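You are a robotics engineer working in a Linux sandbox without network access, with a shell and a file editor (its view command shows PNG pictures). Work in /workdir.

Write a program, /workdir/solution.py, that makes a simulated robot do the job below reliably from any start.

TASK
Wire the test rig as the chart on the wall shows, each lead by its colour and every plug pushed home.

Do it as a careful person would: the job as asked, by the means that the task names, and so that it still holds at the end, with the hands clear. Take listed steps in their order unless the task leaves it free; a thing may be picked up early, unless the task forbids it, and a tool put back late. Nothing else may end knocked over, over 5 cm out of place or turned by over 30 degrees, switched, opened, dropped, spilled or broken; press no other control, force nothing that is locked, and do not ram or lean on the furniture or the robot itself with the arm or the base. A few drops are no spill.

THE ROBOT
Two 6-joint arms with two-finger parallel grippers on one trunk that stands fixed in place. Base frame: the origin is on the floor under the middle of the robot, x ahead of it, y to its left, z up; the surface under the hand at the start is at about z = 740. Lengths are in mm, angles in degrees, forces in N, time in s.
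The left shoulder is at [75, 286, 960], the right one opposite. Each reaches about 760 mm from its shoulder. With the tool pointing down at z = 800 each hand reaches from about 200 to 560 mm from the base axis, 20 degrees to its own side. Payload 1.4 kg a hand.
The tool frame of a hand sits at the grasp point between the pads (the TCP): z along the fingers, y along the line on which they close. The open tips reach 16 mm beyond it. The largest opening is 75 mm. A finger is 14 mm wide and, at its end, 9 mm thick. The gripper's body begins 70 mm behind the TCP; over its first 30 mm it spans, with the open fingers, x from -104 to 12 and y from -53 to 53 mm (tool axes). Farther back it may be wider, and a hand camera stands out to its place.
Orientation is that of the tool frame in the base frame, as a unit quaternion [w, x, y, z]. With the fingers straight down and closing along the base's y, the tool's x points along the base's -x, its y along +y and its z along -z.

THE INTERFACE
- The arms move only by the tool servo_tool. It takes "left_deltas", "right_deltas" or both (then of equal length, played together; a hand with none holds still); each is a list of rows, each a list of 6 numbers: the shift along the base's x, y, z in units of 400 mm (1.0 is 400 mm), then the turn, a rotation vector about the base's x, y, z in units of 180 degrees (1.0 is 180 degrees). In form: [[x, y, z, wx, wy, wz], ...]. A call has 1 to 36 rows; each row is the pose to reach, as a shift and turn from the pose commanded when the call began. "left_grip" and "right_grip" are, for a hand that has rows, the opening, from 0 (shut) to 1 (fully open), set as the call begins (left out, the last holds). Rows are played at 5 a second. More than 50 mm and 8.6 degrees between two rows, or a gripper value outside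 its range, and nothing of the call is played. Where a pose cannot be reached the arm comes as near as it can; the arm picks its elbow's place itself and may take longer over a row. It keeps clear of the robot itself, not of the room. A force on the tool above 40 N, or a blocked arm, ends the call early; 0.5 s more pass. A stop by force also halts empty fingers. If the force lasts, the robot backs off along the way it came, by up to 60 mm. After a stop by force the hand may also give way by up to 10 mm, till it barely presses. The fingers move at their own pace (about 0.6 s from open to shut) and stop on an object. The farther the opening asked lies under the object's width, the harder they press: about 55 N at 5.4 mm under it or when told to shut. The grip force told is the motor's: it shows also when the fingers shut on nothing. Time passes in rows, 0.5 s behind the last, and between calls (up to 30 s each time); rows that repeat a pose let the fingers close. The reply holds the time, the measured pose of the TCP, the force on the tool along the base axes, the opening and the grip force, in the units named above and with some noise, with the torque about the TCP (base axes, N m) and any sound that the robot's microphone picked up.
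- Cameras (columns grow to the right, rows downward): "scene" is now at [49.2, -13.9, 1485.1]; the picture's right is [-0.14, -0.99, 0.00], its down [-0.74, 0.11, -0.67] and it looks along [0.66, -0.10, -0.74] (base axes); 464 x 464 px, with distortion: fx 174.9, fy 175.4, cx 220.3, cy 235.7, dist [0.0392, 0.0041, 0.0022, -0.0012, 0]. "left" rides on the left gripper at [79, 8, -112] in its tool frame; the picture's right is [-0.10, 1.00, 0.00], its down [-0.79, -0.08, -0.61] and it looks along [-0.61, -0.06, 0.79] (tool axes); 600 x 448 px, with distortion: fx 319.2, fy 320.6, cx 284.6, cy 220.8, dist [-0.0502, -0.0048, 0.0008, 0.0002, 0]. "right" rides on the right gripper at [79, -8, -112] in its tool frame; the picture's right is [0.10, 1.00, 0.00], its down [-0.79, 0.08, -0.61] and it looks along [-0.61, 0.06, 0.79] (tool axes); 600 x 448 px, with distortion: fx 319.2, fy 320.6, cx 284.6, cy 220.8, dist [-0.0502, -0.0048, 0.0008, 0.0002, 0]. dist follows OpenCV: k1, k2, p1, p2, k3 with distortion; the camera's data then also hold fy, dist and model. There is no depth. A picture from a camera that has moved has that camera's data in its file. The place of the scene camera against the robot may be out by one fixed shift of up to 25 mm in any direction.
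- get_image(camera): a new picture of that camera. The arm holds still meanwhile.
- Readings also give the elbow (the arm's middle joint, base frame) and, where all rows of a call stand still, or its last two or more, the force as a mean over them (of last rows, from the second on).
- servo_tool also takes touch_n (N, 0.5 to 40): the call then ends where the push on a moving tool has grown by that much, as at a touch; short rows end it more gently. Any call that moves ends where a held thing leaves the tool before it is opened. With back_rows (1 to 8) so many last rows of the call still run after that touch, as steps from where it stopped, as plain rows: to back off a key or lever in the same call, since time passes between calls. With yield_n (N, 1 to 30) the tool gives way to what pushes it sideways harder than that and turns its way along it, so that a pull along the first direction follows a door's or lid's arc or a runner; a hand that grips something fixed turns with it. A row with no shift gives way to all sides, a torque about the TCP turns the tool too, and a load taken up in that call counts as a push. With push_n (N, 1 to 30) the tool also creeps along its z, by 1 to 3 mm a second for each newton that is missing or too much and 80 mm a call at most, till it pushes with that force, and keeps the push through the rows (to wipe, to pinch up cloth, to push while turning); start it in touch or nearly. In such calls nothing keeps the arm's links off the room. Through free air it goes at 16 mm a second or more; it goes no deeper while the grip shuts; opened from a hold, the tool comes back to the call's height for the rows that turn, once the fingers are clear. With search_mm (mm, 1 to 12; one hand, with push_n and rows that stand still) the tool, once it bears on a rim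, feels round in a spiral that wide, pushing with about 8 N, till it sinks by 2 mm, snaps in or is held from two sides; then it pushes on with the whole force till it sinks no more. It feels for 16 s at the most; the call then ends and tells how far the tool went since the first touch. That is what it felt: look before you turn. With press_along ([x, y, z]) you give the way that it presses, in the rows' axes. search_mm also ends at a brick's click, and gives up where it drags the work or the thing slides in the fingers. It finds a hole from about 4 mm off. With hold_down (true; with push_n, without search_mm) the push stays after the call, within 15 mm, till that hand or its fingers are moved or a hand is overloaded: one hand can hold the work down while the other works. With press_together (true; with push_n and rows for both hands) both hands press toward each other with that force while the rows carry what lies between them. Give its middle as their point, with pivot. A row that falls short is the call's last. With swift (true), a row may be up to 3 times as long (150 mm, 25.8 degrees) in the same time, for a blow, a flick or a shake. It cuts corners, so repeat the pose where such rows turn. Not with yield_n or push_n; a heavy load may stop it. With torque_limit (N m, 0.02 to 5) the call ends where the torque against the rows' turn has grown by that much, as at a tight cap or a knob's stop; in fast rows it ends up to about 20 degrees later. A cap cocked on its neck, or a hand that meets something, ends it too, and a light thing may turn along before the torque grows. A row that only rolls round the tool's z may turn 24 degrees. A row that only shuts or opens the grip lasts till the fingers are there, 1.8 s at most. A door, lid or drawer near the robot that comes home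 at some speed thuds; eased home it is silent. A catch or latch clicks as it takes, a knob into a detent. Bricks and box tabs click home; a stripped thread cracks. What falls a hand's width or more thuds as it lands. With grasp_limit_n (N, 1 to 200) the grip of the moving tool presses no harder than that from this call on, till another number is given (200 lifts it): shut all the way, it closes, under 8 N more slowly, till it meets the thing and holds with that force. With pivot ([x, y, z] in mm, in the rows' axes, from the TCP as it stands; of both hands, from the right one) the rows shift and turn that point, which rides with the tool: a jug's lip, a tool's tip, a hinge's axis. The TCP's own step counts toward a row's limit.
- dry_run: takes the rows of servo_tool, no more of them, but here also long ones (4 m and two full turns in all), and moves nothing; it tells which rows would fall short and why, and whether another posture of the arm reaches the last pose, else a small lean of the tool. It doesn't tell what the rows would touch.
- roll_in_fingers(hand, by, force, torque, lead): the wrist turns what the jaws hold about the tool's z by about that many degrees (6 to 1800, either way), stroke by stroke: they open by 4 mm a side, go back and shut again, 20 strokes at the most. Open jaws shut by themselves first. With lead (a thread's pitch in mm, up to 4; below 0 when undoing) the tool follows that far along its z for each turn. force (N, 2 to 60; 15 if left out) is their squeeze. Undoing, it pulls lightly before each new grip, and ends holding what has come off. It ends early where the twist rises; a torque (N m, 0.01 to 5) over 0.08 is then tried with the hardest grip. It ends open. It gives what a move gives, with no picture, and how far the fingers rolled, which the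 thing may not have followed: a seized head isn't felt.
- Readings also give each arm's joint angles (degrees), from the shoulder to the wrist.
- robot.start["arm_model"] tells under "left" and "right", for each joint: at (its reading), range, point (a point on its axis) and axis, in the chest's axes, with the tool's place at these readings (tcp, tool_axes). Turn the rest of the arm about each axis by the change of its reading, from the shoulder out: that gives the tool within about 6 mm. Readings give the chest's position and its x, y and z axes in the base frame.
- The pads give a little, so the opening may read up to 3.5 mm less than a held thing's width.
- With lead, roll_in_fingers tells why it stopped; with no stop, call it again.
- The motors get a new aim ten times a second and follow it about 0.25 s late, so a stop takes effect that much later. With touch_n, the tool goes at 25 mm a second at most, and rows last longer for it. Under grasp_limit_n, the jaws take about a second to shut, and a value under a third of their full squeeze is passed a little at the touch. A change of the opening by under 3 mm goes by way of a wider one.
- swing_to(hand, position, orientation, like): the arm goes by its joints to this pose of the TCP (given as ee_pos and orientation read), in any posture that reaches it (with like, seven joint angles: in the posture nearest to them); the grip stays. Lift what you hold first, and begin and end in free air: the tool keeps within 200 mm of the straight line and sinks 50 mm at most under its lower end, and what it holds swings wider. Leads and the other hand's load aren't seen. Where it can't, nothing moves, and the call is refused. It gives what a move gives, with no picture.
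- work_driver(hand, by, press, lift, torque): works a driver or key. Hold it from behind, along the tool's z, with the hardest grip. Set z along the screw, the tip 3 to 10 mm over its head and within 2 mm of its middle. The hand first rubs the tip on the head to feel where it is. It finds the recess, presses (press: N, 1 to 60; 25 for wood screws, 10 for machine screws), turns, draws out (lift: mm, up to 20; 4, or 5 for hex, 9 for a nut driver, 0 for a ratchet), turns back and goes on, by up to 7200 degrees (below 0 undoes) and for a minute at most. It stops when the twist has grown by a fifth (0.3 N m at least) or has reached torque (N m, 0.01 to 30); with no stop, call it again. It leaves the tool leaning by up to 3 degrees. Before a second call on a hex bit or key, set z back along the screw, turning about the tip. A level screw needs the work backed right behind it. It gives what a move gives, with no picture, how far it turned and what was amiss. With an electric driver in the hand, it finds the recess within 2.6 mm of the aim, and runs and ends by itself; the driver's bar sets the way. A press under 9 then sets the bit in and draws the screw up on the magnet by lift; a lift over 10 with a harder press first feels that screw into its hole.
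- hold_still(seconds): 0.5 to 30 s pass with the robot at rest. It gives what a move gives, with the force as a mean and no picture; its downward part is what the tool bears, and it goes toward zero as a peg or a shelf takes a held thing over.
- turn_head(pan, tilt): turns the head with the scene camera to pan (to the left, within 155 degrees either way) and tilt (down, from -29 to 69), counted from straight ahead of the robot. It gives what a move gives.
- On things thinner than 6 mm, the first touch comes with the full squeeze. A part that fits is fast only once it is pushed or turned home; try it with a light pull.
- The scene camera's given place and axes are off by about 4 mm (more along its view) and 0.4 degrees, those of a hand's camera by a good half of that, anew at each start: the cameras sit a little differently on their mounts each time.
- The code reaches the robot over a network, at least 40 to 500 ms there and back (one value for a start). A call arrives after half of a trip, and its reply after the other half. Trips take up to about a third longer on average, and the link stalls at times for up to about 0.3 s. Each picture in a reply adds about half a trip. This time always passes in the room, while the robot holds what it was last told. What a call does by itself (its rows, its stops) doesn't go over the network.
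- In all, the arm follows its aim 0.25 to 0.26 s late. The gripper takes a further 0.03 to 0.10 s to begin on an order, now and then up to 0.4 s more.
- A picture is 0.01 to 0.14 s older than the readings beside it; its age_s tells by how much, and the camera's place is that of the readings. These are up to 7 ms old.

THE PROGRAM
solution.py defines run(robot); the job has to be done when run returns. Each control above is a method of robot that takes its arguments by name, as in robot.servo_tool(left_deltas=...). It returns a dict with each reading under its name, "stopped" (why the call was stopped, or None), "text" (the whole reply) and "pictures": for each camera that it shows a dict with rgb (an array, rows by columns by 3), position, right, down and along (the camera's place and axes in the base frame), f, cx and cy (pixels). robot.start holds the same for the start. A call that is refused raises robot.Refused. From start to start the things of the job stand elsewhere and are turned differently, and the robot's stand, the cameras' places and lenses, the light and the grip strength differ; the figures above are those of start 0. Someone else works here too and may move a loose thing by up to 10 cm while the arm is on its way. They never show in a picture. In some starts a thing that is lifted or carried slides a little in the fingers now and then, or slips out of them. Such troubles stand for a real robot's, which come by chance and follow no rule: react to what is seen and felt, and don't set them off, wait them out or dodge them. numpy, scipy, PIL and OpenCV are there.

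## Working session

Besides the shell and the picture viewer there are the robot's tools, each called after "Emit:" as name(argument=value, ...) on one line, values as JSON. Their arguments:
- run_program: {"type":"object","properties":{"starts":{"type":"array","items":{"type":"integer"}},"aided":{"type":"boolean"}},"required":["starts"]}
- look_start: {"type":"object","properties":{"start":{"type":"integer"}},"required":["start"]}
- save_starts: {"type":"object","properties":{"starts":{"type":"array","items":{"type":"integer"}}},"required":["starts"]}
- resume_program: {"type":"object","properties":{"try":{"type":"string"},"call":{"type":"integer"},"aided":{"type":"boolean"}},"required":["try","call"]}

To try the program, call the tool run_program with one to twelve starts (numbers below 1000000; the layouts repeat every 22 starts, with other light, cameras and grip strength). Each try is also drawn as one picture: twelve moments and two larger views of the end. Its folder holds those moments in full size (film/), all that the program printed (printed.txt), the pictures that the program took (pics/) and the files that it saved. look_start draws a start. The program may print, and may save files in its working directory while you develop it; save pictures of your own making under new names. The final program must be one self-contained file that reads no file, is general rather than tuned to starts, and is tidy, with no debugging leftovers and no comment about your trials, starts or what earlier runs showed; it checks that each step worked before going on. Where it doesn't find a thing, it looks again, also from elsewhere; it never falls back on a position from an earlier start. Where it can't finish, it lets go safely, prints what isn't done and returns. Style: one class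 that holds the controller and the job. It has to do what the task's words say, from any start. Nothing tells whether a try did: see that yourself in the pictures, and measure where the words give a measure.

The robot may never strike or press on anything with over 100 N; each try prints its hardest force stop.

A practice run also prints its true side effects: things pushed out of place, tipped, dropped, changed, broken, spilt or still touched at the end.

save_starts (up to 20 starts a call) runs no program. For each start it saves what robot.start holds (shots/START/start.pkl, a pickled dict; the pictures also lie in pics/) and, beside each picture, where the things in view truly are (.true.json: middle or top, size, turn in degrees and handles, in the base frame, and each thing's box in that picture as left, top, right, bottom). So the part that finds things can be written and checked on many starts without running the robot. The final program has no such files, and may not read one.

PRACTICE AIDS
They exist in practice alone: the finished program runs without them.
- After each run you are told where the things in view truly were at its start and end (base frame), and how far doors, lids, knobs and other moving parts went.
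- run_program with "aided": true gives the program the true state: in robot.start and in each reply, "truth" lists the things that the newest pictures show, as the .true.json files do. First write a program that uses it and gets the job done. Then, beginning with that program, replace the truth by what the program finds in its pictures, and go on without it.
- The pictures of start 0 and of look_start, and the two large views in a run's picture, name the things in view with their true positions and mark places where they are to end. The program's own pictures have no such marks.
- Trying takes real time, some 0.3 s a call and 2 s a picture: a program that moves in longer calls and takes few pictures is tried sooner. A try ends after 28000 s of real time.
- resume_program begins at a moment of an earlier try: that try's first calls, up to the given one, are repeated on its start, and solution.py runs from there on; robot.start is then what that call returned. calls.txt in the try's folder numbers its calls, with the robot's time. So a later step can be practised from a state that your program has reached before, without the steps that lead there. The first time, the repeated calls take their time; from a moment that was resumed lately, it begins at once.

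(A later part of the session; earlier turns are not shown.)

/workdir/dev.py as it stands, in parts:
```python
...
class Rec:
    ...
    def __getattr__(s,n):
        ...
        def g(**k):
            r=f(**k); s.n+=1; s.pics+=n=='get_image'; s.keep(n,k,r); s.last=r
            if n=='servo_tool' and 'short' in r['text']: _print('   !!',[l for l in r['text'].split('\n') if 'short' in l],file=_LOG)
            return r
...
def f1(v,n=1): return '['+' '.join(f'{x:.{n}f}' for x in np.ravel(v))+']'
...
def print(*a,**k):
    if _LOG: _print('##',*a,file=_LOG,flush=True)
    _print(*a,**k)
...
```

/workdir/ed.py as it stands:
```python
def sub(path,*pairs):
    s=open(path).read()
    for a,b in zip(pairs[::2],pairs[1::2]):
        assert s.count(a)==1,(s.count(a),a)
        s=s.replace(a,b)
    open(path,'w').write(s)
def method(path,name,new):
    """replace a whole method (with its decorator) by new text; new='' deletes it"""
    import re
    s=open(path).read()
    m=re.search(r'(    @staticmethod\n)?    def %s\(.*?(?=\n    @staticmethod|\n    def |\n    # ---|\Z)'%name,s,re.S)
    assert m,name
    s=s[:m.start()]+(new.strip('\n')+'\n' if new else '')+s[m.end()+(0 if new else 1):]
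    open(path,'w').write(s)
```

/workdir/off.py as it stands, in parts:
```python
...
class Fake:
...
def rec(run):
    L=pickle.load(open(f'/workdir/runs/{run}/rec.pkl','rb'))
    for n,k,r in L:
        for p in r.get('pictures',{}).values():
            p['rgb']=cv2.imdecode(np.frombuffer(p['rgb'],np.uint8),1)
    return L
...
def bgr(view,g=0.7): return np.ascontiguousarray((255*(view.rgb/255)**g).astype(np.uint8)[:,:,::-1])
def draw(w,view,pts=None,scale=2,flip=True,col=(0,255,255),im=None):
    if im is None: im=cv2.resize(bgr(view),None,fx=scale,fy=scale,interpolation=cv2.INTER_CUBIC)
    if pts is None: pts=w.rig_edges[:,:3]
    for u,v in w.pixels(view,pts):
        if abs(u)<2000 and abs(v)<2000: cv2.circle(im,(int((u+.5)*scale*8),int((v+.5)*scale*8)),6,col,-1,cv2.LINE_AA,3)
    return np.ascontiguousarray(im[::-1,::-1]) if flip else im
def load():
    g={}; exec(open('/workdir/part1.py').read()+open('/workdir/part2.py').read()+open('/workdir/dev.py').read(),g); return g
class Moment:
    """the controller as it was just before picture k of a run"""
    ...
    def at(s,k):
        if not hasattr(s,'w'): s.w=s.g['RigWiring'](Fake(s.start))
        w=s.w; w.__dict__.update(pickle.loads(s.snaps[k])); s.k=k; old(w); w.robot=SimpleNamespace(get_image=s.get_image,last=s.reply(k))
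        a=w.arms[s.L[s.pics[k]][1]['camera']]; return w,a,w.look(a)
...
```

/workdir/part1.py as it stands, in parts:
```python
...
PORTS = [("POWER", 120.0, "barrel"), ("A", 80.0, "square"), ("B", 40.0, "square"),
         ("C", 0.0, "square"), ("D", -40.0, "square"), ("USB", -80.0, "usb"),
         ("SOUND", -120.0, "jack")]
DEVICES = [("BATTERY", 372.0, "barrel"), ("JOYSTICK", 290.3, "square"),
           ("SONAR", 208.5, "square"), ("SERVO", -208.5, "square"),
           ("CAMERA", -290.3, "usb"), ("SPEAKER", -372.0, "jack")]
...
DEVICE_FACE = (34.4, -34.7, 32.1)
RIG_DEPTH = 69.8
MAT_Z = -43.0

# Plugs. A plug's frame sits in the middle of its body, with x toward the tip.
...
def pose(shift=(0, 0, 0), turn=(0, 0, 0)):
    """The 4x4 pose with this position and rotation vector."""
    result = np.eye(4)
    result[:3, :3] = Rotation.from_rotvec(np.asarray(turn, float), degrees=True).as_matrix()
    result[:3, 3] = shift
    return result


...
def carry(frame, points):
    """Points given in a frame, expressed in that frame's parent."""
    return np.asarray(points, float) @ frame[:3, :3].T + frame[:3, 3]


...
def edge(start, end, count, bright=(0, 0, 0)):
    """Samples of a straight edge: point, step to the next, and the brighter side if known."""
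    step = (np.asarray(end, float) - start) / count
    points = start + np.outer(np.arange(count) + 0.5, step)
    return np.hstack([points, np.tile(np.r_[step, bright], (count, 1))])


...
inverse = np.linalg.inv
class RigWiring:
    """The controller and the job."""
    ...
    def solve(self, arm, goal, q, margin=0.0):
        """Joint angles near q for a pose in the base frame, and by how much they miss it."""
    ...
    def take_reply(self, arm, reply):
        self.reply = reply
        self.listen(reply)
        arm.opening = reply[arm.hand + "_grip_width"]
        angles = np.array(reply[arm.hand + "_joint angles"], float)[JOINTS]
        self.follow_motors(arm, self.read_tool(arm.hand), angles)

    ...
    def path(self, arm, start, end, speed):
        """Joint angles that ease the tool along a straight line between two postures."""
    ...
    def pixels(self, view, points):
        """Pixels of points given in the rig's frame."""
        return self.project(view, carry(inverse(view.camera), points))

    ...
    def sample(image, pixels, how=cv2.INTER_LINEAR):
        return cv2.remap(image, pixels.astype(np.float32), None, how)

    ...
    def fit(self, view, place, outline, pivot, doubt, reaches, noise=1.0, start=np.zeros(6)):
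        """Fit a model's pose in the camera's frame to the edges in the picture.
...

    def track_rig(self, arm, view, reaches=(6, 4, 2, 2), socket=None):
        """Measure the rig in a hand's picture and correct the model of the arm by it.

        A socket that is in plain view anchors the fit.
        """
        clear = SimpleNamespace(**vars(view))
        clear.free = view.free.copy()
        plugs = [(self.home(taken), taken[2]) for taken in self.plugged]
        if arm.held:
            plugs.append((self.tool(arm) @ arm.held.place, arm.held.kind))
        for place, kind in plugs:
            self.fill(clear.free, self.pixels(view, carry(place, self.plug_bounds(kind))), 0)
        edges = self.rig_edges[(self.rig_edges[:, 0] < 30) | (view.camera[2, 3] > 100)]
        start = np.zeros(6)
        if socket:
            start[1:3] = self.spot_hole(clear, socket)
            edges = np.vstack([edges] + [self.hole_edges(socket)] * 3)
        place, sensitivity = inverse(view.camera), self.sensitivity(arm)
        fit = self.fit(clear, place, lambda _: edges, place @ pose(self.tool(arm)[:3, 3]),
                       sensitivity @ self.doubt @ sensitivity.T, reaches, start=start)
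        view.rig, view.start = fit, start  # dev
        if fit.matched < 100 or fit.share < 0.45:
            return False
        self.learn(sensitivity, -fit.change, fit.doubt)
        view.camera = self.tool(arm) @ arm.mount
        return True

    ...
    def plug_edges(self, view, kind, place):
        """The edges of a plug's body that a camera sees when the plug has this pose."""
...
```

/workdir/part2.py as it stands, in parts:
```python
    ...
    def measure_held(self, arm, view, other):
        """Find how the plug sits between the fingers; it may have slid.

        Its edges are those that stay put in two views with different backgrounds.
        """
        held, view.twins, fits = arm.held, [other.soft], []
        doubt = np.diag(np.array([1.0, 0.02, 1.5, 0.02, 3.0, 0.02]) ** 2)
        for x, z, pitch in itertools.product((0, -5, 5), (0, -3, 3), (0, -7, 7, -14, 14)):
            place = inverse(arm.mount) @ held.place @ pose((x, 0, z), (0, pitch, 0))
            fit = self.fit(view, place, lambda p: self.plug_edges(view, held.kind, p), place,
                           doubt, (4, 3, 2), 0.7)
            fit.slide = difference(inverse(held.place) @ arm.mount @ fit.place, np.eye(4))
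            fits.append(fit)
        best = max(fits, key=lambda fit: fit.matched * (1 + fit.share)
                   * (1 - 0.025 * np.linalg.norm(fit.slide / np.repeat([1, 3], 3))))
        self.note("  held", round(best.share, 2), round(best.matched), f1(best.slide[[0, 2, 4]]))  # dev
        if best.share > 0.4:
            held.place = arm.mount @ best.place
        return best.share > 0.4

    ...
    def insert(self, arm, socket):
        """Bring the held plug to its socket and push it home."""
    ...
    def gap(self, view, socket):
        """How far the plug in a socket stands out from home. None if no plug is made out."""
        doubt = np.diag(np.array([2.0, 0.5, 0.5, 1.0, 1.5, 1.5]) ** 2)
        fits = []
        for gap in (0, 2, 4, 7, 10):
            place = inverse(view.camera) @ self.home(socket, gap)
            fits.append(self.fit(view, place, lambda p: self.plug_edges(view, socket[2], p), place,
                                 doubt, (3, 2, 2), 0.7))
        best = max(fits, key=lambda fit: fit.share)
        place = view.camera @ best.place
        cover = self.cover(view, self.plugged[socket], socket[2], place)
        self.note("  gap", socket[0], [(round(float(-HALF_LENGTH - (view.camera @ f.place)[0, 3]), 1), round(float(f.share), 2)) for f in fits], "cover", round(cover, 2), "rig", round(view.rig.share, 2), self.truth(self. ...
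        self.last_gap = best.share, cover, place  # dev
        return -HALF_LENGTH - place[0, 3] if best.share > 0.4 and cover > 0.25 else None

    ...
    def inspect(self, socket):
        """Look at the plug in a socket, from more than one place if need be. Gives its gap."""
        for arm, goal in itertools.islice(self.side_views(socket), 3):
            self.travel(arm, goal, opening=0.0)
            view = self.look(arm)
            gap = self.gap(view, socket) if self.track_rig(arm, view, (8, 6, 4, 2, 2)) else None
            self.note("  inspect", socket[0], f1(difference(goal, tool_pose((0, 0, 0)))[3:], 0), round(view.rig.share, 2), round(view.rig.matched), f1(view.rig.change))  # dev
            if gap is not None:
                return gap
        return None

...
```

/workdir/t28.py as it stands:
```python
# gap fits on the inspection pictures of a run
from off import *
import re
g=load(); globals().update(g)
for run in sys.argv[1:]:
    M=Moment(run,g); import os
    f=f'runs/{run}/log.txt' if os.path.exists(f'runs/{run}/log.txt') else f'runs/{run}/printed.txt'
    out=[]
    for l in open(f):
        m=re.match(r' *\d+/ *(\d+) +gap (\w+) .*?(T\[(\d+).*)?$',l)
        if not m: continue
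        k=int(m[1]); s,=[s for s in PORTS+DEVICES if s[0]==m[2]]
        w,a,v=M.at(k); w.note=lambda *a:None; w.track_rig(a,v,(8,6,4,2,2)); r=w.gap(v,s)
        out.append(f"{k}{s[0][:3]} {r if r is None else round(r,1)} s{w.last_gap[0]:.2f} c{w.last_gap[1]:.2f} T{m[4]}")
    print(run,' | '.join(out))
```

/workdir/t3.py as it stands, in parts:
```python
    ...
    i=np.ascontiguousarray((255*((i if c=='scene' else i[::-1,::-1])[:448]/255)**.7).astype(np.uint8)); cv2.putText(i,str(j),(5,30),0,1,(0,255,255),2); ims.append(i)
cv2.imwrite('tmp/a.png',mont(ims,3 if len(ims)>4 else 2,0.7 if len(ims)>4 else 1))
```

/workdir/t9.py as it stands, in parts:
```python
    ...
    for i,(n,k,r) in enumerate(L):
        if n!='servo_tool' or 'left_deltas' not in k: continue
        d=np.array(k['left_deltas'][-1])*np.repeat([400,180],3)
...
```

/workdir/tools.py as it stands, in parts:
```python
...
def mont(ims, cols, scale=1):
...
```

```bash
cd /workdir; grep -vE "  rig|seen|base|chart|hover|width|  at " runs/022_start1/log.txt | cut -c1-170; echo; grep -vE "  rig|seen|base|chart|hover|width|  at " runs/022_start4/log.txt | sed -n '20,200p' | cut -c1-170
```

```text
  31/ 13 ===== blue SONAR clock 67.9 real 88
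  33/ 14 taking blue left [0 -45 0]
  45/ 19   held 0.86 70 [0.0 0.1 1.0]
  45/ 19   before [-4.2 -0.2 -0.2]
  45/ 19   trimmed [-4.2 -0.2 -0.2] T[477 208 782] -90.0 90
  46/ 19   push 3.5 [8.5 -0.3 1.1] T[490 208 783] -90.0 88
  47/ 19   heard snap
  47/ 19   push 12.5 [13.7 0.0 0.6] T[495 208 782] -90.0 88
  48/ 19   push 3.5 [14.2 -0.4 1.4] T[495 208 782] -90.0 88
  52/ 20   gap SONAR [(0.6, 0.8), (1.1, 0.74), (3.3, 0.56), (7.1, 0.52), (11.0, 0.61)] cover 1.0 rig 0.55 T[495 208 782] -90.0 89
  52/ 20   inspect SONAR [0 0 80] 0.55 120 [-0.1 0.9 1.1 -0.0 0.1 0.3]
  52/ 20 ===== blue A clock 118.3 real 149
  54/ 21 taking blue left [0 -45 0]
  66/ 26   held 0.9 73 [0.3 0.6 0.8]
  66/ 26   before [-3.6 1.2 -0.6]
  67/ 26   trimmed [-3.7 -0.1 -0.3] T[479 80 780] -90.0 91
  68/ 26   push 3.5 [7.3 0.4 1.4] T[490 80 782] -90.0 89
  69/ 26   heard snap
  69/ 26   push 12.5 [12.3 1.0 1.1] T[495 80 782] -90.0 89
  70/ 26   push 3.5 [12.9 1.3 1.7] T[495 80 782] -90.0 89
  74/ 27   gap A [(0.0, 0.79), (0.1, 0.83), (2.2, 0.52), (6.6, 0.47), (10.6, 0.44)] cover 0.99 rig 0.59 T[495 80 782] -90.0 89
  74/ 27   inspect A [0 0 80] 0.59 186 [0.3 0.8 -0.7 -0.1 0.2 0.4]
  74/ 27 ===== yellow JOYSTICK clock 166.1 real 208
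  76/ 28 taking yellow left [0 -45 0]
  88/ 33   held 0.9 72 [4.9 0.0 -0.0]
  88/ 33   again [0.3 0.7 1.0]
  90/ 34   before [-4.6 -0.3 0.3]
  90/ 34   trimmed [-4.6 -0.3 0.3] T[472 290 782] -88.0 90
  91/ 34   push 3.5 [12.3 -0.7 1.0] T[489 289 782] -88.0 90
  92/ 34   push 12.5 [15.9 -0.8 1.0] T[493 290 782] -88.0 90
  93/ 34   heard snap
  93/ 34   push 18.5 [18.1 -0.8 1.0] T[495 290 782] -89.0 90
  94/ 34   push 3.5 [18.5 -0.8 1.5] T[495 290 782] -89.0 90
  98/ 35   inspect JOYSTICK [0 0 80] 0.34 80 [0.3 1.6 1.8 0.0 -0.1 0.4]
 100/ 36   gap JOYSTICK [(-0.0, 0.34), (2.2, 0.41), (4.8, 0.39), (6.9, 0.4), (9.8, 0.33)] cover 0.76 rig 0.52 T[495 290 782] -89.0 90
 100/ 36   inspect JOYSTICK [0 0 -80] 0.52 125 [-1.9 1.4 -1.8 0.2 0.5 0.1]
 100/ 36 ===== yellow B clock 231.2 real 283
 102/ 37 taking yellow left [0 -45 0]
 114/ 42   held 0.91 76 [4.9 -0.3 0.1]
 114/ 42   again [-0.4 1.7 -0.2]
 116/ 43   before [-5.0 0.6 0.0]
 118/ 43   trimmed [-5.5 -0.3 0.2] T[472 40 782] -90.0 91
 119/ 43   push 3.5 [5.7 -2.0 -1.3] T[483 37 781] -91.0 91
 123/ 45   held 0.86 72 [-0.2 0.0 -0.1]
 123/ 45   before [-4.7 -0.0 0.4]
 123/ 45   trimmed [-4.7 -0.0 0.4] T[473 40 782] -90.0 91
 124/ 45   push 3.5 [12.1 0.8 0.4] T[489 40 782] -90.0 90
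 125/ 45   heard snap
 125/ 45   push 12.5 [16.5 1.3 0.6] T[494 40 782] -90.0 90
 126/ 45   push 3.5 [17.2 0.7 1.1] T[494 40 782] -90.0 90
 130/ 46   gap B [(1.1, 0.86), (1.1, 0.9), (2.2, 0.7), (7.5, 0.54), (10.3, 0.54)] cover 1.0 rig 0.56 T[494 40 782] -90.0 90
 130/ 46   inspect B [0 0 80] 0.56 160 [0.4 0.5 0.1 -0.1 0.1 0.2]
 130/ 46 ===== red BATTERY clock 294.1 real 368
 132/ 47 taking red left [0 -45 0]
 144/ 52   held 0.87 54 [-5.3 2.1 0.7]
 144/ 52   again [-9.4 0.5 2.9]
 146/ 53   before [-4.0 0.8 1.2]
 150/ 53   trimmed [-4.6 -0.5 -0.0] T[479 371 781] -89.0 91
 151/ 53   push 3.5 [5.2 -1.6 1.1] T[489 372 782] -89.0 89
 155/ 55   held 0.87 55 [-4.4 0.7 2.4]
 155/ 55   again [-8.7 1.1 0.5]
 157/ 56   before [-5.1 0.0 1.3]
 157/ 56   trimmed [-5.1 0.0 1.3] T[483 372 782] -89.0 92
 158/ 56   heard snap
 158/ 56   push 3.5 [5.2 -1.0 1.0] T[494 372 782] -89.0 90
 159/ 56   push 12.5 [5.4 -1.1 0.5] T[494 372 782] -90.0 90
 160/ 56   push 3.5 [5.8 -0.7 1.2] T[494 372 782] -90.0 90
 164/ 57   gap BATTERY [(1.8, 0.66), (2.4, 0.77), (3.5, 0.71), (6.0, 0.47), (10.1, 0.51)] cover 1.0 rig 0.61 T[494 372 782] -90.0 90
 164/ 57   inspect BATTERY [0 0 80] 0.61 115 [1.0 1.6 1.3 0.3 -0.3 0.0]
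 164/ 57 ===== red POWER clock 367.7 real 459
 166/ 58 taking red left [0 -45 0]
 179/ 63   held 0.87 50 [-0.0 0.0 -0.7]
 179/ 63   before [-4.5 0.4 0.8]
 180/ 63   trimmed [-4.2 0.2 1.5] T[479 120 782] -90.0 91
 181/ 63   push 3.5 [6.2 0.8 1.6] T[489 120 782] -90.0 89
 185/ 65   held 0.94 58 [0.5 -0.4 1.9]
 185/ 65   before [-5.0 -0.4 -0.9]
 186/ 65   trimmed [-4.8 0.1 -0.6] T[478 120 782] -90.0 89
 187/ 65   push 3.5 [6.4 1.0 1.0] T[489 120 783] -90.0 87
 191/ 67   held 0.98 61 [0.4 -0.2 1.7]
 191/ 67   before [-5.5 0.5 0.2]
 194/ 67   trimmed [-4.5 0.8 1.5] T[478 121 783] -90.0 89
 195/ 67   push 3.5 [6.9 0.9 1.2] T[489 120 783] -91.0 87
 196/ 67   heard snap
 196/ 67   push 12.5 [11.3 0.4 1.1] T[494 120 783] -91.0 87
 197/ 67   push 3.5 [12.3 0.2 1.5] T[494 120 783] -91.0 87
 201/ 68   gap POWER [(0.6, 0.6), (1.2, 0.66), (3.6, 0.55), (5.9, 0.63), (11.0, 0.55)] cover 1.0 rig 0.6 T[494 120 783] -91.0 88
 201/ 68   inspect POWER [0 0 80] 0.6 125 [1.6 1.7 -1.1 0.1 -0.0 0.4]
 201/ 68 ===== purple SPEAKER clock 447.4 real 567
## Stopped: dev limit
## Not done: the green plug is not home in SERVO
## Not done: the green plug is not home in D
## Not done: the purple plug is not home in SPEAKER
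## Not done: the purple plug is not home in SOUND
## Not done: the white plug is not home in CAMERA
## Not done: the white plug is not home in USB
## clock 456.1 calls 204 pics 69 real 573

  71/ 26   push 3.5 [13.7 1.4 0.9] T[495 -69 782] -91.0 89
  75/ 27   gap A [(-0.0, 0.58), (0.1, 0.52), (3.8, 0.35), (7.0, 0.29), (10.7, 0.27)] cover 0.96 rig 0.65 T[495 -70 782] -90.0 89
  75/ 27   inspect A [-20 -23 -78] 0.65 338 [-0.0 0.5 0.9 -0.2 0.1 -0.0]
  75/ 27 ===== yellow JOYSTICK clock 163.5 real 204
  77/ 28 taking yellow left [-3 -40 -10]
  89/ 33   held 0.95 67 [5.0 -0.2 -1.9]
  89/ 33   again [0.0 0.0 0.1]
  91/ 34   before [-4.5 -0.6 0.0]
  92/ 34   trimmed [-4.1 0.3 0.9] T[474 141 783] -90.0 89
  93/ 34   push 3.5 [4.6 -1.6 -2.7] T[483 138 781] -91.0 88
  97/ 36   held 0.84 64 [0.4 -1.4 5.6]
  97/ 36   again [-4.6 -1.7 -2.8]
  99/ 37   before [-6.2 -1.6 1.5]
 100/ 37   trimmed [-4.3 -0.1 2.3] T[473 140 785] -90.0 95
 101/ 37   push 3.5 [5.1 -1.7 -3.1] T[483 137 781] -90.0 94
 105/ 39   held 0.88 60 [-0.1 1.5 -6.8]
 105/ 39   again [-5.2 -0.9 7.0]
 107/ 40   before [-3.2 -0.6 2.7]
 109/ 40   trimmed [-2.5 1.2 1.9] T[475 141 784] -90.0 88
 110/ 40   push 3.5 [4.8 -1.0 -2.5] T[483 138 781] -90.0 87
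 114/ 42   held 0.9 63 [-0.1 -0.3 1.4]
 114/ 42   before [-3.6 -3.4 1.1]
 116/ 42   trimmed [-2.5 -1.1 1.7] T[475 139 785] -90.0 88
 117/ 42   push 3.5 [4.6 -2.9 -2.0] T[483 136 782] -90.0 87
 121/ 44   held 1.0 70 [-0.2 -0.1 0.9]
 121/ 44   before [-3.1 -0.2 1.7]
 125/ 44   trimmed [-3.4 1.0 1.2] T[475 141 784] -90.0 89
 126/ 44   push 3.5 [4.5 -0.7 -2.7] T[483 138 781] -90.0 88
 130/ 46   held 0.95 67 [-0.1 0.2 -0.6]
 130/ 46   before [-4.7 -4.8 3.7]
 134/ 46   trimmed [-4.5 -3.0 2.8] T[474 137 785] -90.0 90
 135/ 46   push 3.5 [4.2 -4.7 -2.2] T[483 134 781] -91.0 89
## yellow plug for JOYSTICK: the yellow plug did not go into JOYSTICK
 142/ 46 ===== yellow JOYSTICK clock 282.5 real 372
 144/ 47 taking yellow left [0 -45 0]
 156/ 52   held 0.77 60 [4.7 -0.7 0.9]
 156/ 52   again [0.6 -0.9 -0.3]
 158/ 53   before [-4.1 -1.1 1.7]
 160/ 53   trimmed [-3.8 0.3 1.3] T[473 140 784] -90.0 91
 161/ 53   push 3.5 [5.4 -2.0 -3.2] T[483 138 780] -91.0 90
 165/ 55   held 0.81 60 [-0.1 0.2 -0.4]
 165/ 55   before [-4.1 -1.4 2.8]
 166/ 55   trimmed [-3.8 0.1 3.1] T[473 141 785] -90.0 91
 167/ 55   push 3.5 [5.3 -1.7 -2.6] T[483 138 780] -91.0 90
 171/ 57   held 0.77 60 [-0.2 -0.0 0.2]
 171/ 57   before [-5.3 -0.5 0.3]
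 173/ 57   trimmed [-5.1 1.3 0.3] T[472 141 783] -90.0 90
 174/ 57   push 3.5 [5.4 -1.4 -1.1] T[483 138 782] -91.0 90
 178/ 59   held 0.73 57 [-0.3 -0.1 0.5]
 178/ 59   before [-7.0 -1.9 0.8]
 179/ 59   trimmed [-4.2 -0.9 2.9] T[474 139 785] -90.0 91
 180/ 59   push 3.5 [4.7 -3.7 -2.1] T[483 135 781] -90.0 90
 184/ 61   held 0.81 61 [-0.1 0.2 -0.7]
 184/ 61   before [-5.0 -0.1 3.2]
 188/ 61   trimmed [-4.5 1.6 2.2] T[473 142 784] -90.0 91
 189/ 61   push 3.5 [11.5 1.2 0.4] T[489 140 782] -90.0 90
 190/ 61   push 12.5 [15.0 1.3 0.5] T[492 140 782] -90.0 89
 191/ 61   heard snap
 191/ 61   push 18.5 [17.9 1.3 0.3] T[495 140 782] -90.0 90
 192/ 61   push 3.5 [18.1 1.1 0.6] T[495 140 782] -90.0 90
 196/ 62   gap JOYSTICK [(1.2, 0.94), (1.2, 0.94), (2.0, 0.77), (7.6, 0.59), (9.8, 0.51)] cover 0.99 rig 0.52 T[495 140 782] -90.0 90
 196/ 62   inspect JOYSTICK [0 0 80] 0.52 125 [0.5 0.9 1.7 -0.2 -0.0 0.5]
 196/ 62 ===== yellow B clock 377.7 real 501
 198/ 63 taking yellow left [0 -45 0]
 210/ 68   held 0.95 76 [0.5 0.0 0.9]
 210/ 68   before [-4.7 -0.7 1.3]
 211/ 68   trimmed [-3.0 -0.3 1.4] T[481 -110 783] -92.0 91
 212/ 68   push 3.5 [6.6 2.3 0.4] T[490 -109 783] -92.0 88
 213/ 68   heard snap
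 213/ 68   push 12.5 [11.4 1.9 1.1] T[495 -109 783] -92.0 88
 214/ 68   push 3.5 [11.8 1.6 0.8] T[495 -109 783] -92.0 87
 218/ 69   gap B [(-0.0, 0.66), (0.3, 0.59), (3.0, 0.42), (7.1, 0.35), (11.1, 0.34)] cover 0.99 rig 0.56 T[495 -109 783] -92.0 88
 218/ 69   inspect B [-20 -23 -78] 0.56 241 [-0.1 -0.6 0.8 -0.2 0.1 0.0]
 218/ 69 ===== red BATTERY clock 426.7 real 559
 220/ 70 turning red
 222/ 71   with left hold [0 0 0] to [-120 342] 40
 235/ 75 taking red left [0 -45 0]
 247/ 80   held 0.68 39 [-5.3 1.2 0.5]
 247/ 80   again [-9.8 -1.8 0.4]
 249/ 81   before [-3.5 -1.0 2.3]
 251/ 81   trimmed [-3.4 0.1 1.1] T[481 222 783] -89.0 90
 252/ 81   push 3.5 [5.3 0.5 0.2] T[489 222 783] -89.0 88
 256/ 83   held 0.67 39 [-0.1 -0.2 1.9]
 256/ 83   before [-4.4 0.1 -0.4]
 256/ 83   trimmed [-4.4 0.1 -0.4] T[479 222 782] -89.0 88
 257/ 83   push 3.5 [5.9 0.1 0.7] T[489 222 783] -89.0 86
 261/ 85   held 0.79 41 [4.9 -0.9 1.2]
 261/ 85   again [0.4 -0.5 -0.2]
 263/ 86   before [-3.9 0.7 -0.0]
 263/ 86   trimmed [-3.9 0.7 -0.0] T[474 223 782] -89.0 90
 264/ 86   push 3.5 [9.8 0.3 0.2] T[488 222 782] -88.0 89
 265/ 86   heard snap
 265/ 86   push 12.5 [14.4 -0.1 -0.1] T[493 222 782] -88.0 89
 266/ 86   push 3.5 [15.0 -0.2 0.2] T[493 222 782] -88.0 89
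 270/ 87   gap BATTERY [(2.1, 0.63), (2.2, 0.74), (3.1, 0.55), (5.8, 0.45), (10.0, 0.49)] cover 1.0 rig 0.68 T[493 222 782] -88.0 89
 270/ 87   inspect BATTERY [0 0 80] 0.68 130 [0.6 1.4 1.1 0.1 -0.1 0.2]
 270/ 87 ===== red POWER clock 530.2 real 698
## Stopped: dev limit
## Not done: the red plug is not home in POWER
## Not done: the green plug is not home in SERVO
## Not done: the green plug is not home in D
## Not done: the purple plug is not home in SPEAKER
## Not done: the purple plug is not home in SOUND
## Not done: the white plug is not home in CAMERA
## Not done: the white plug is not home in USB
## clock 539.5 calls 273 pics 88 real 704
```

```bash
cd /workdir; cat > t31.py <<'EOF'
# inspection pictures with the rig's and the plug's edges
from off import *
from tools import mont
g=load(); globals().update(g); ims=[]
for run,k,name in eval(sys.argv[1]):
    M=Moment(run,g); s,=[s for s in PORTS+DEVICES if s[0]==name]
    w,a,v=M.at(k); w.note=lambda *a:None; ok=w.track_rig(a,v,(8,6,4,2,2)); r=w.gap(v,s); P=w.last_gap[2]
    S=3; im=cv2.resize(bgr(v),None,fx=S,fy=S,interpolation=cv2.INTER_CUBIC)
    if len(sys.argv)<3:
        draw(w,v,carry(P,w.plug_edges(v,s[2],inverse(v.camera)@P)[:,:3]),S,False,(255,0,255),im); draw(w,v,None,S,False,(0,255,255),im)
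    x,y=(w.pixels(v,np.array([0,s[1],0.]))*S).astype(int); im=cv2.copyMakeBorder(im,*[400]*4,cv2.BORDER_CONSTANT)
    im=np.ascontiguousarray(im[y+150:y+650,x+190:x+610][::-1,::-1]); cv2.putText(im,f'{k} {name} {r and round(r,1)} {v.rig.share:.2f}',(5,20),0,.7,(0,255,255),2); ims.append(im)
cv2.imwrite('tmp/a.png',mont(ims,3))
EOF
python t31.py "[('022_start1',20,'SONAR'),('022_start1',35,'JOYSTICK'),('022_start1',57,'BATTERY'),('022_start1',68,'POWER'),('022_start4',87,'BATTERY'),('022_start4',69,'B')]"
```

```text
(no output)
```

View /workdir/tmp/a.png

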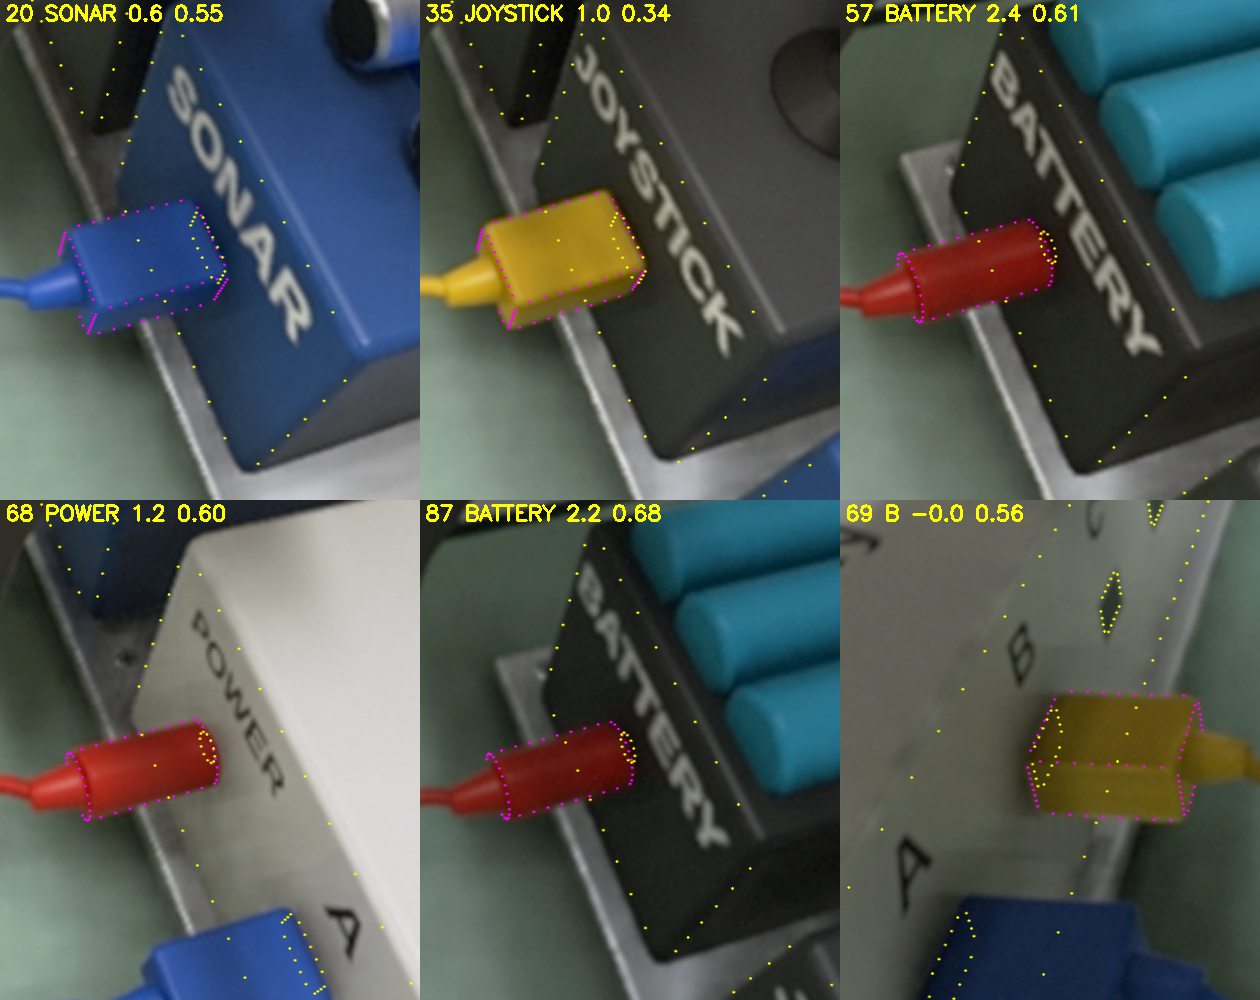

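```bash
cd /workdir; cat > t32.py <<'EOF'
# side views: rectify onto the rail's plane, referenced to the plug (taken as home)
from off import *
from tools import mont
import re
g=load(); globals().update(g); ims=[]
for run in ('022_start1','022_start4'):
    M=Moment(run,g)
    for l in open(f'runs/{run}/log.txt'):
        m=re.match(r' *\d+/ *(\d+) +inspect (\w+) ',l)
        if not m: continue
        k=int(m[1]); s,=[s for s in PORTS+DEVICES if s[0]==m[2]]
        w,a,v=M.at(k); w.note=lambda *a:None; cam=v.camera.copy(); w.track_rig(a,v,(8,6,4,2,2)); w.gap(v,s); P=w.last_gap[2]
        v.camera=pose((-13-P[0,3],0,0))@v.camera
        x,y=np.meshgrid(np.arange(-20,8,0.125),np.arange(-70,70,0.5)+s[1]); im=w.sample(bgr(v),w.pixels(v,np.dstack([x,y,np.full_like(x,-38)])),cv2.INTER_CUBIC).copy()
        for X in (-10,0): im[::6,int((X+20)*8)]=(0,255,255)
        cv2.putText(im,f'{k} {s[0][:4]}',(5,20),0,.6,(0,255,255),2); ims.append(im)
cv2.imwrite('tmp/a.png',mont(ims,6))
EOF
python t32.py
```

```text
(no output)
```

View /workdir/tmp/a.png

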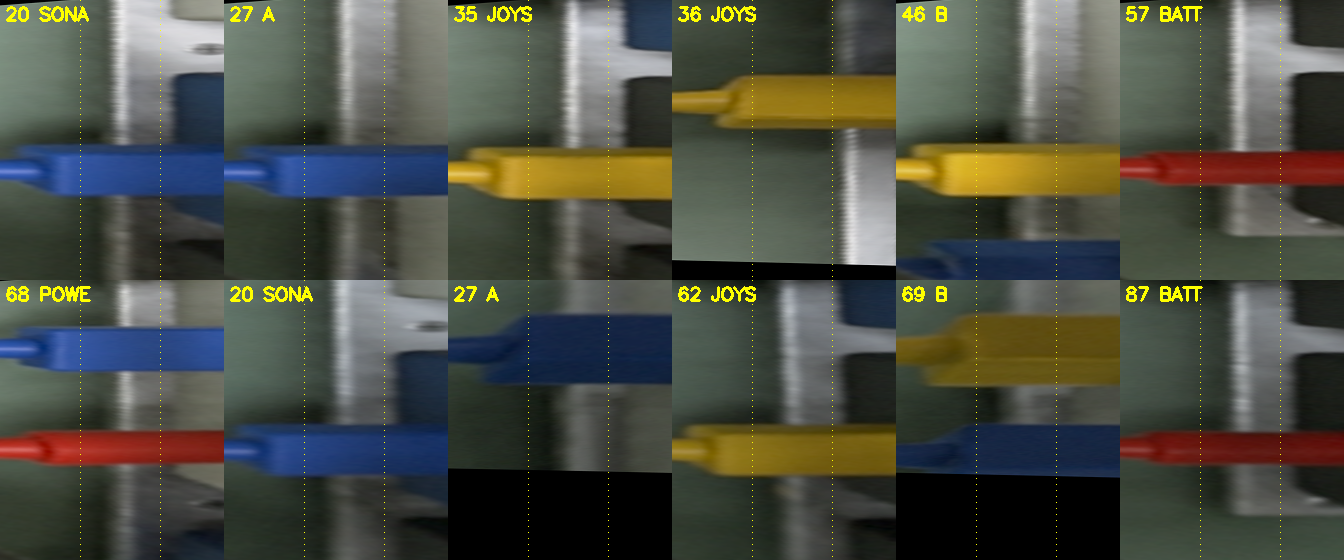

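```bash
cd /workdir; cat > /tmp/e1.py <<'EOF'
import sys; sys.path.insert(0,'/workdir')
from ed import *
sub('part1.py','''RIG_DEPTH = 69.8
''','''RIG_DEPTH = 69.8
RAIL_EDGE = (-6.0, 410.0, -38.0)      # the front edge of the plate under the boxes: x, half length, z
''','''    def track_rig(self, arm, view, reaches=(6, 4, 2, 2), socket=None):
        """Measure the rig in a hand's picture and correct the model of the arm by it.

        A socket that is in plain view anchors the fit.
        """''','''    def track_rig(self, arm, view, reaches=(6, 4, 2, 2), socket=None, sideways=False):
        """Measure the rig in a hand's picture and correct the model of the arm by it.

        A socket that is in plain view anchors the fit. Seen sideways, the boxes'
        rounded upper edges mislead, so the rail's edge stands in for them.
        """''','''        start = np.zeros(6)
        if socket:''','''        if sideways:
            x, y, z = RAIL_EDGE
            edges = np.vstack([edges[edges[:, 2] < 30], edge((x, -y, z), (x, y, z), 200, (1, 0, 0))])
        start = np.zeros(6)
        if socket:''')
sub('part2.py','gap = self.gap(view, socket) if self.track_rig(arm, view, (8, 6, 4, 2, 2)) else None','gap = self.gap(view, socket) if self.track_rig(arm, view, sideways=True) else None',
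'np.array([2.0, 0.5, 0.5, 1.0, 1.5, 1.5])','np.array([2.0, 1.0, 1.0, 1.0, 1.5, 1.5])',
'''        for x, z, pitch in itertools.product((0, -5, 5), (0, -3, 3), (0, -7, 7, -14, 14)):
            place = inverse(arm.mount) @ held.place @ pose((x, 0, z), (0, pitch, 0))''','''        for z, pitch in itertools.product((0, -2.5, 2.5, -5, 5), (0, -7, 7, -14, 14, -21, 21)):
            place = inverse(arm.mount) @ held.place @ pose((0, 0, z), (0, pitch, 0))''')
sub('t31.py','w.track_rig(a,v,(8,6,4,2,2))','w.track_rig(a,v,sideways=True)')
sub('t28.py','w.track_rig(a,v,(8,6,4,2,2))','w.track_rig(a,v,sideways=True)',"+gap (\\w+)","+(?:inspect) (\\w+)","T{m[4]}","r{v.rig.share:.2f} {f1(v.rig.change[:3],0)}")
EOF
python /tmp/e1.py; python t28.py 022_start1 022_start4; python t31.py "[('022_start1',20,'SONAR'),('022_start1',36,'JOYSTICK'),('022_start1',57,'BATTERY'),('022_start1',68,'POWER'),('022_start4',87,'BATTERY'),('022_start4',69,'B')]"
```

```text
022_start1 20SON 0.1 s0.80 c1.00 r0.72 [-0 1 0] | 27A -0.1 s0.76 c0.99 r0.62 [0 1 -1] | 35JOY 0.4 s0.98 c1.00 r0.76 [-1 1 0] | 36JOY 0.7 s0.78 c0.99 r0.74 [1 0 1] | 46B 1.6 s0.88 c1.00 r0.65 [1 0 -1] | 57BAT 0.3 s0.78 c1.00 r0.87 [-0 1 -0] | 68POW 0.1 s0.72 c1.00 r0.59 [1 1 0]
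022_start4 20SON -0.2 s0.88 c1.00 r0.76 [-0 0 1] | 27A -0.5 s0.81 c0.97 r0.75 [0 -0 -0] | 62JOY 0.1 s0.93 c0.99 r0.85 [-0 1 0] | 69B 0.2 s0.73 c0.99 r0.74 [-0 -1 0] | 87BAT 0.4 s0.70 c1.00 r0.89 [-0 1 -1]
```

View /workdir/tmp/a.png

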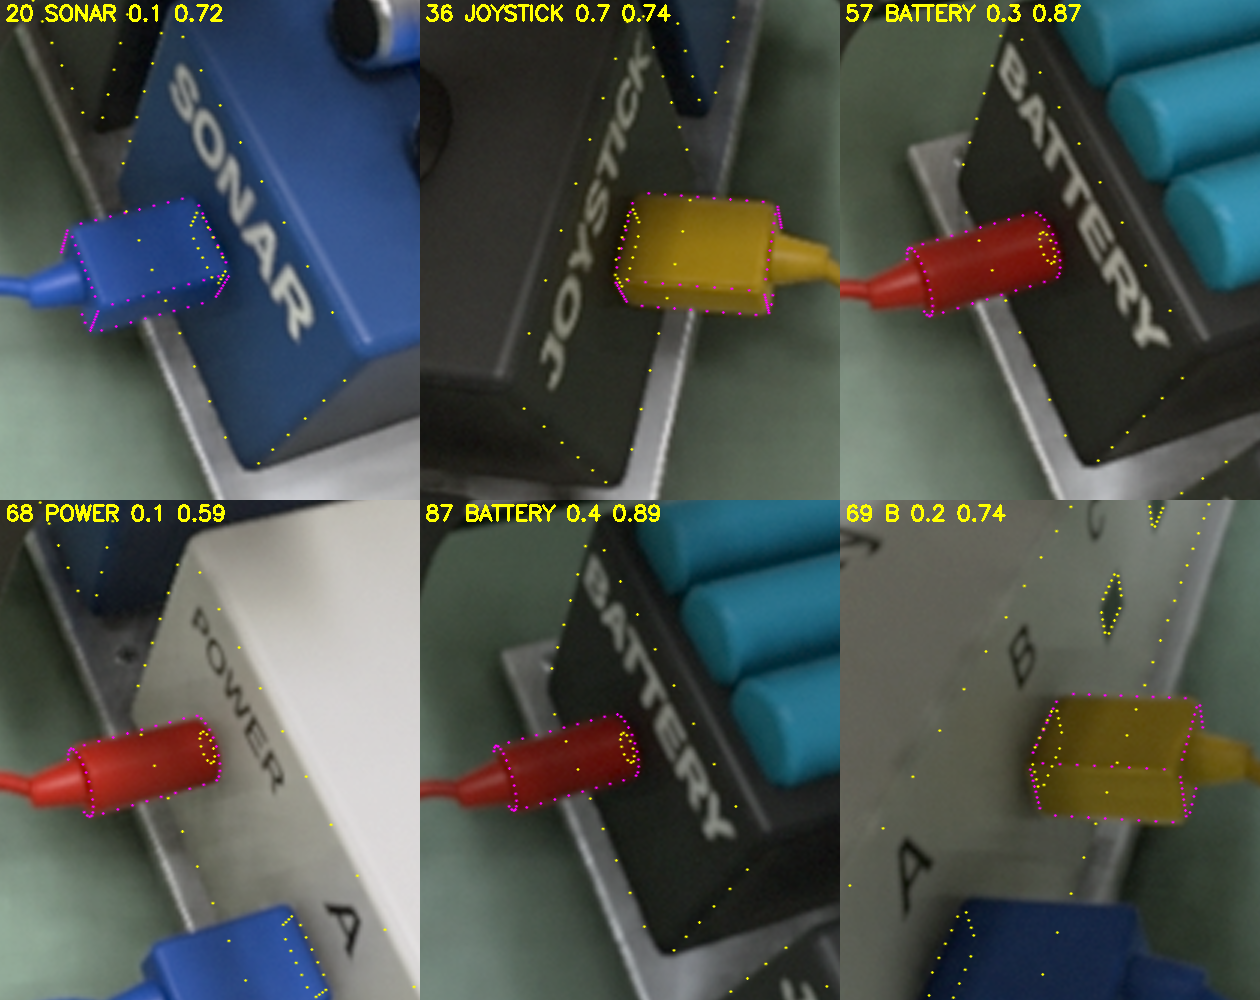

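```bash
cd /workdir; cat > t33.py <<'EOF'
# trim steps: change of the commanded and of the read wrist joints
from off import *
g=load(); globals().update(g)
for run in sys.argv[1:]:
    L=pickle.load(open(f'runs/{run}/rec.pkl','rb')); w=RigWiring(Fake(L[0][2])); out=[]
    for i,(n,k,r) in enumerate(L):
        if n=='servo_tool':
            h='left' if 'left_deltas' in k else 'right'; a=w.arms[h]; d=np.array(k[h+'_deltas'][-1])*np.repeat([400,180],3)
            C=a.command.copy(); C[:3,:3]=pose(turn=d[3:])[:3,:3]@C[:3,:3]; C[:3,3]+=d[:3]; q0,c0=a.q,a.aim
            w.reply=r; w.note=lambda *x:None; w.take_reply(a,r); a.command=C; a.aim=w.solve(a,C,a.q)[0]
            if len(k[h+'_deltas'])==2 and h+'_grip' not in k: out.append(f"{i}: lead {(c0-q0)[4]:+.2f}->{(a.aim-a.q)[4]:+.2f} moved {(a.q-q0)[4]:+.2f} ({np.abs(np.delete(a.q-q0,4)).max():.2f})")
    print('\n'.join('   '.join(out[j:j+3]) for j in range(0,len(out),3)))
EOF
python t33.py 022_start1 022_start4
```

```text
67: lead -0.36->-0.39 moved -0.33 (0.28)   117: lead -0.32->-0.55 moved +0.03 (0.05)   118: lead -0.55->-0.34 moved -0.36 (0.17)
147: lead +0.34->-0.05 moved -0.71 (0.30)   148: lead -0.05->+0.48 moved +0.69 (0.09)   149: lead +0.48->+0.33 moved +0.39 (0.15)
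150: lead +0.33->-0.26 moved -0.38 (0.09)   180: lead -0.53->-0.61 moved -0.10 (0.09)   186: lead -0.43->+0.42 moved +0.05 (0.17)
192: lead -0.49->+0.35 moved +0.09 (0.18)   193: lead +0.35->+0.47 moved -0.01 (0.02)   194: lead +0.47->+0.45 moved +0.15 (0.20)
67: lead -0.20->+0.24 moved +0.64 (0.15)   68: lead +0.24->-0.14 moved -0.60 (0.30)   92: lead -0.35->+0.16 moved +0.30 (0.73)
100: lead -0.30->+0.28 moved +0.61 (0.38)   108: lead -0.41->+0.46 moved +0.56 (0.31)   109: lead +0.46->-0.36 moved -0.40 (0.38)
115: lead -0.19->+0.52 moved +0.74 (0.12)   116: lead +0.52->-0.25 moved -0.31 (0.11)   122: lead -0.22->+0.31 moved +0.90 (0.08)
123: lead +0.31->-0.33 moved -0.21 (0.17)   124: lead -0.33->-0.48 moved -0.00 (0.00)   125: lead -0.48->+0.07 moved -0.70 (0.11)
131: lead -0.52->+0.33 moved +0.98 (0.45)   132: lead +0.33->-0.44 moved -0.71 (0.22)   133: lead -0.44->-0.58 moved +0.00 (0.00)
134: lead -0.58->-0.24 moved -0.48 (0.08)   159: lead -0.60->+0.34 moved +0.44 (0.22)   160: lead +0.34->-0.44 moved -0.35 (0.24)
166: lead -0.55->+0.29 moved +0.52 (0.18)   172: lead -0.23->+0.06 moved +0.90 (0.14)   173: lead +0.06->-0.35 moved -0.39 (0.20)
179: lead -0.60->+0.32 moved +0.40 (0.73)   185: lead -0.47->+0.42 moved +0.61 (0.29)   186: lead +0.42->-0.55 moved -0.62 (0.14)
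187: lead -0.55->-0.30 moved -0.41 (0.21)   188: lead -0.30->+0.54 moved +0.22 (0.18)   211: lead -0.15->+0.41 moved +0.33 (1.06)
250: lead -0.31->+0.21 moved +0.56 (0.68)   251: lead +0.21->-0.26 moved -0.45 (0.13)
```

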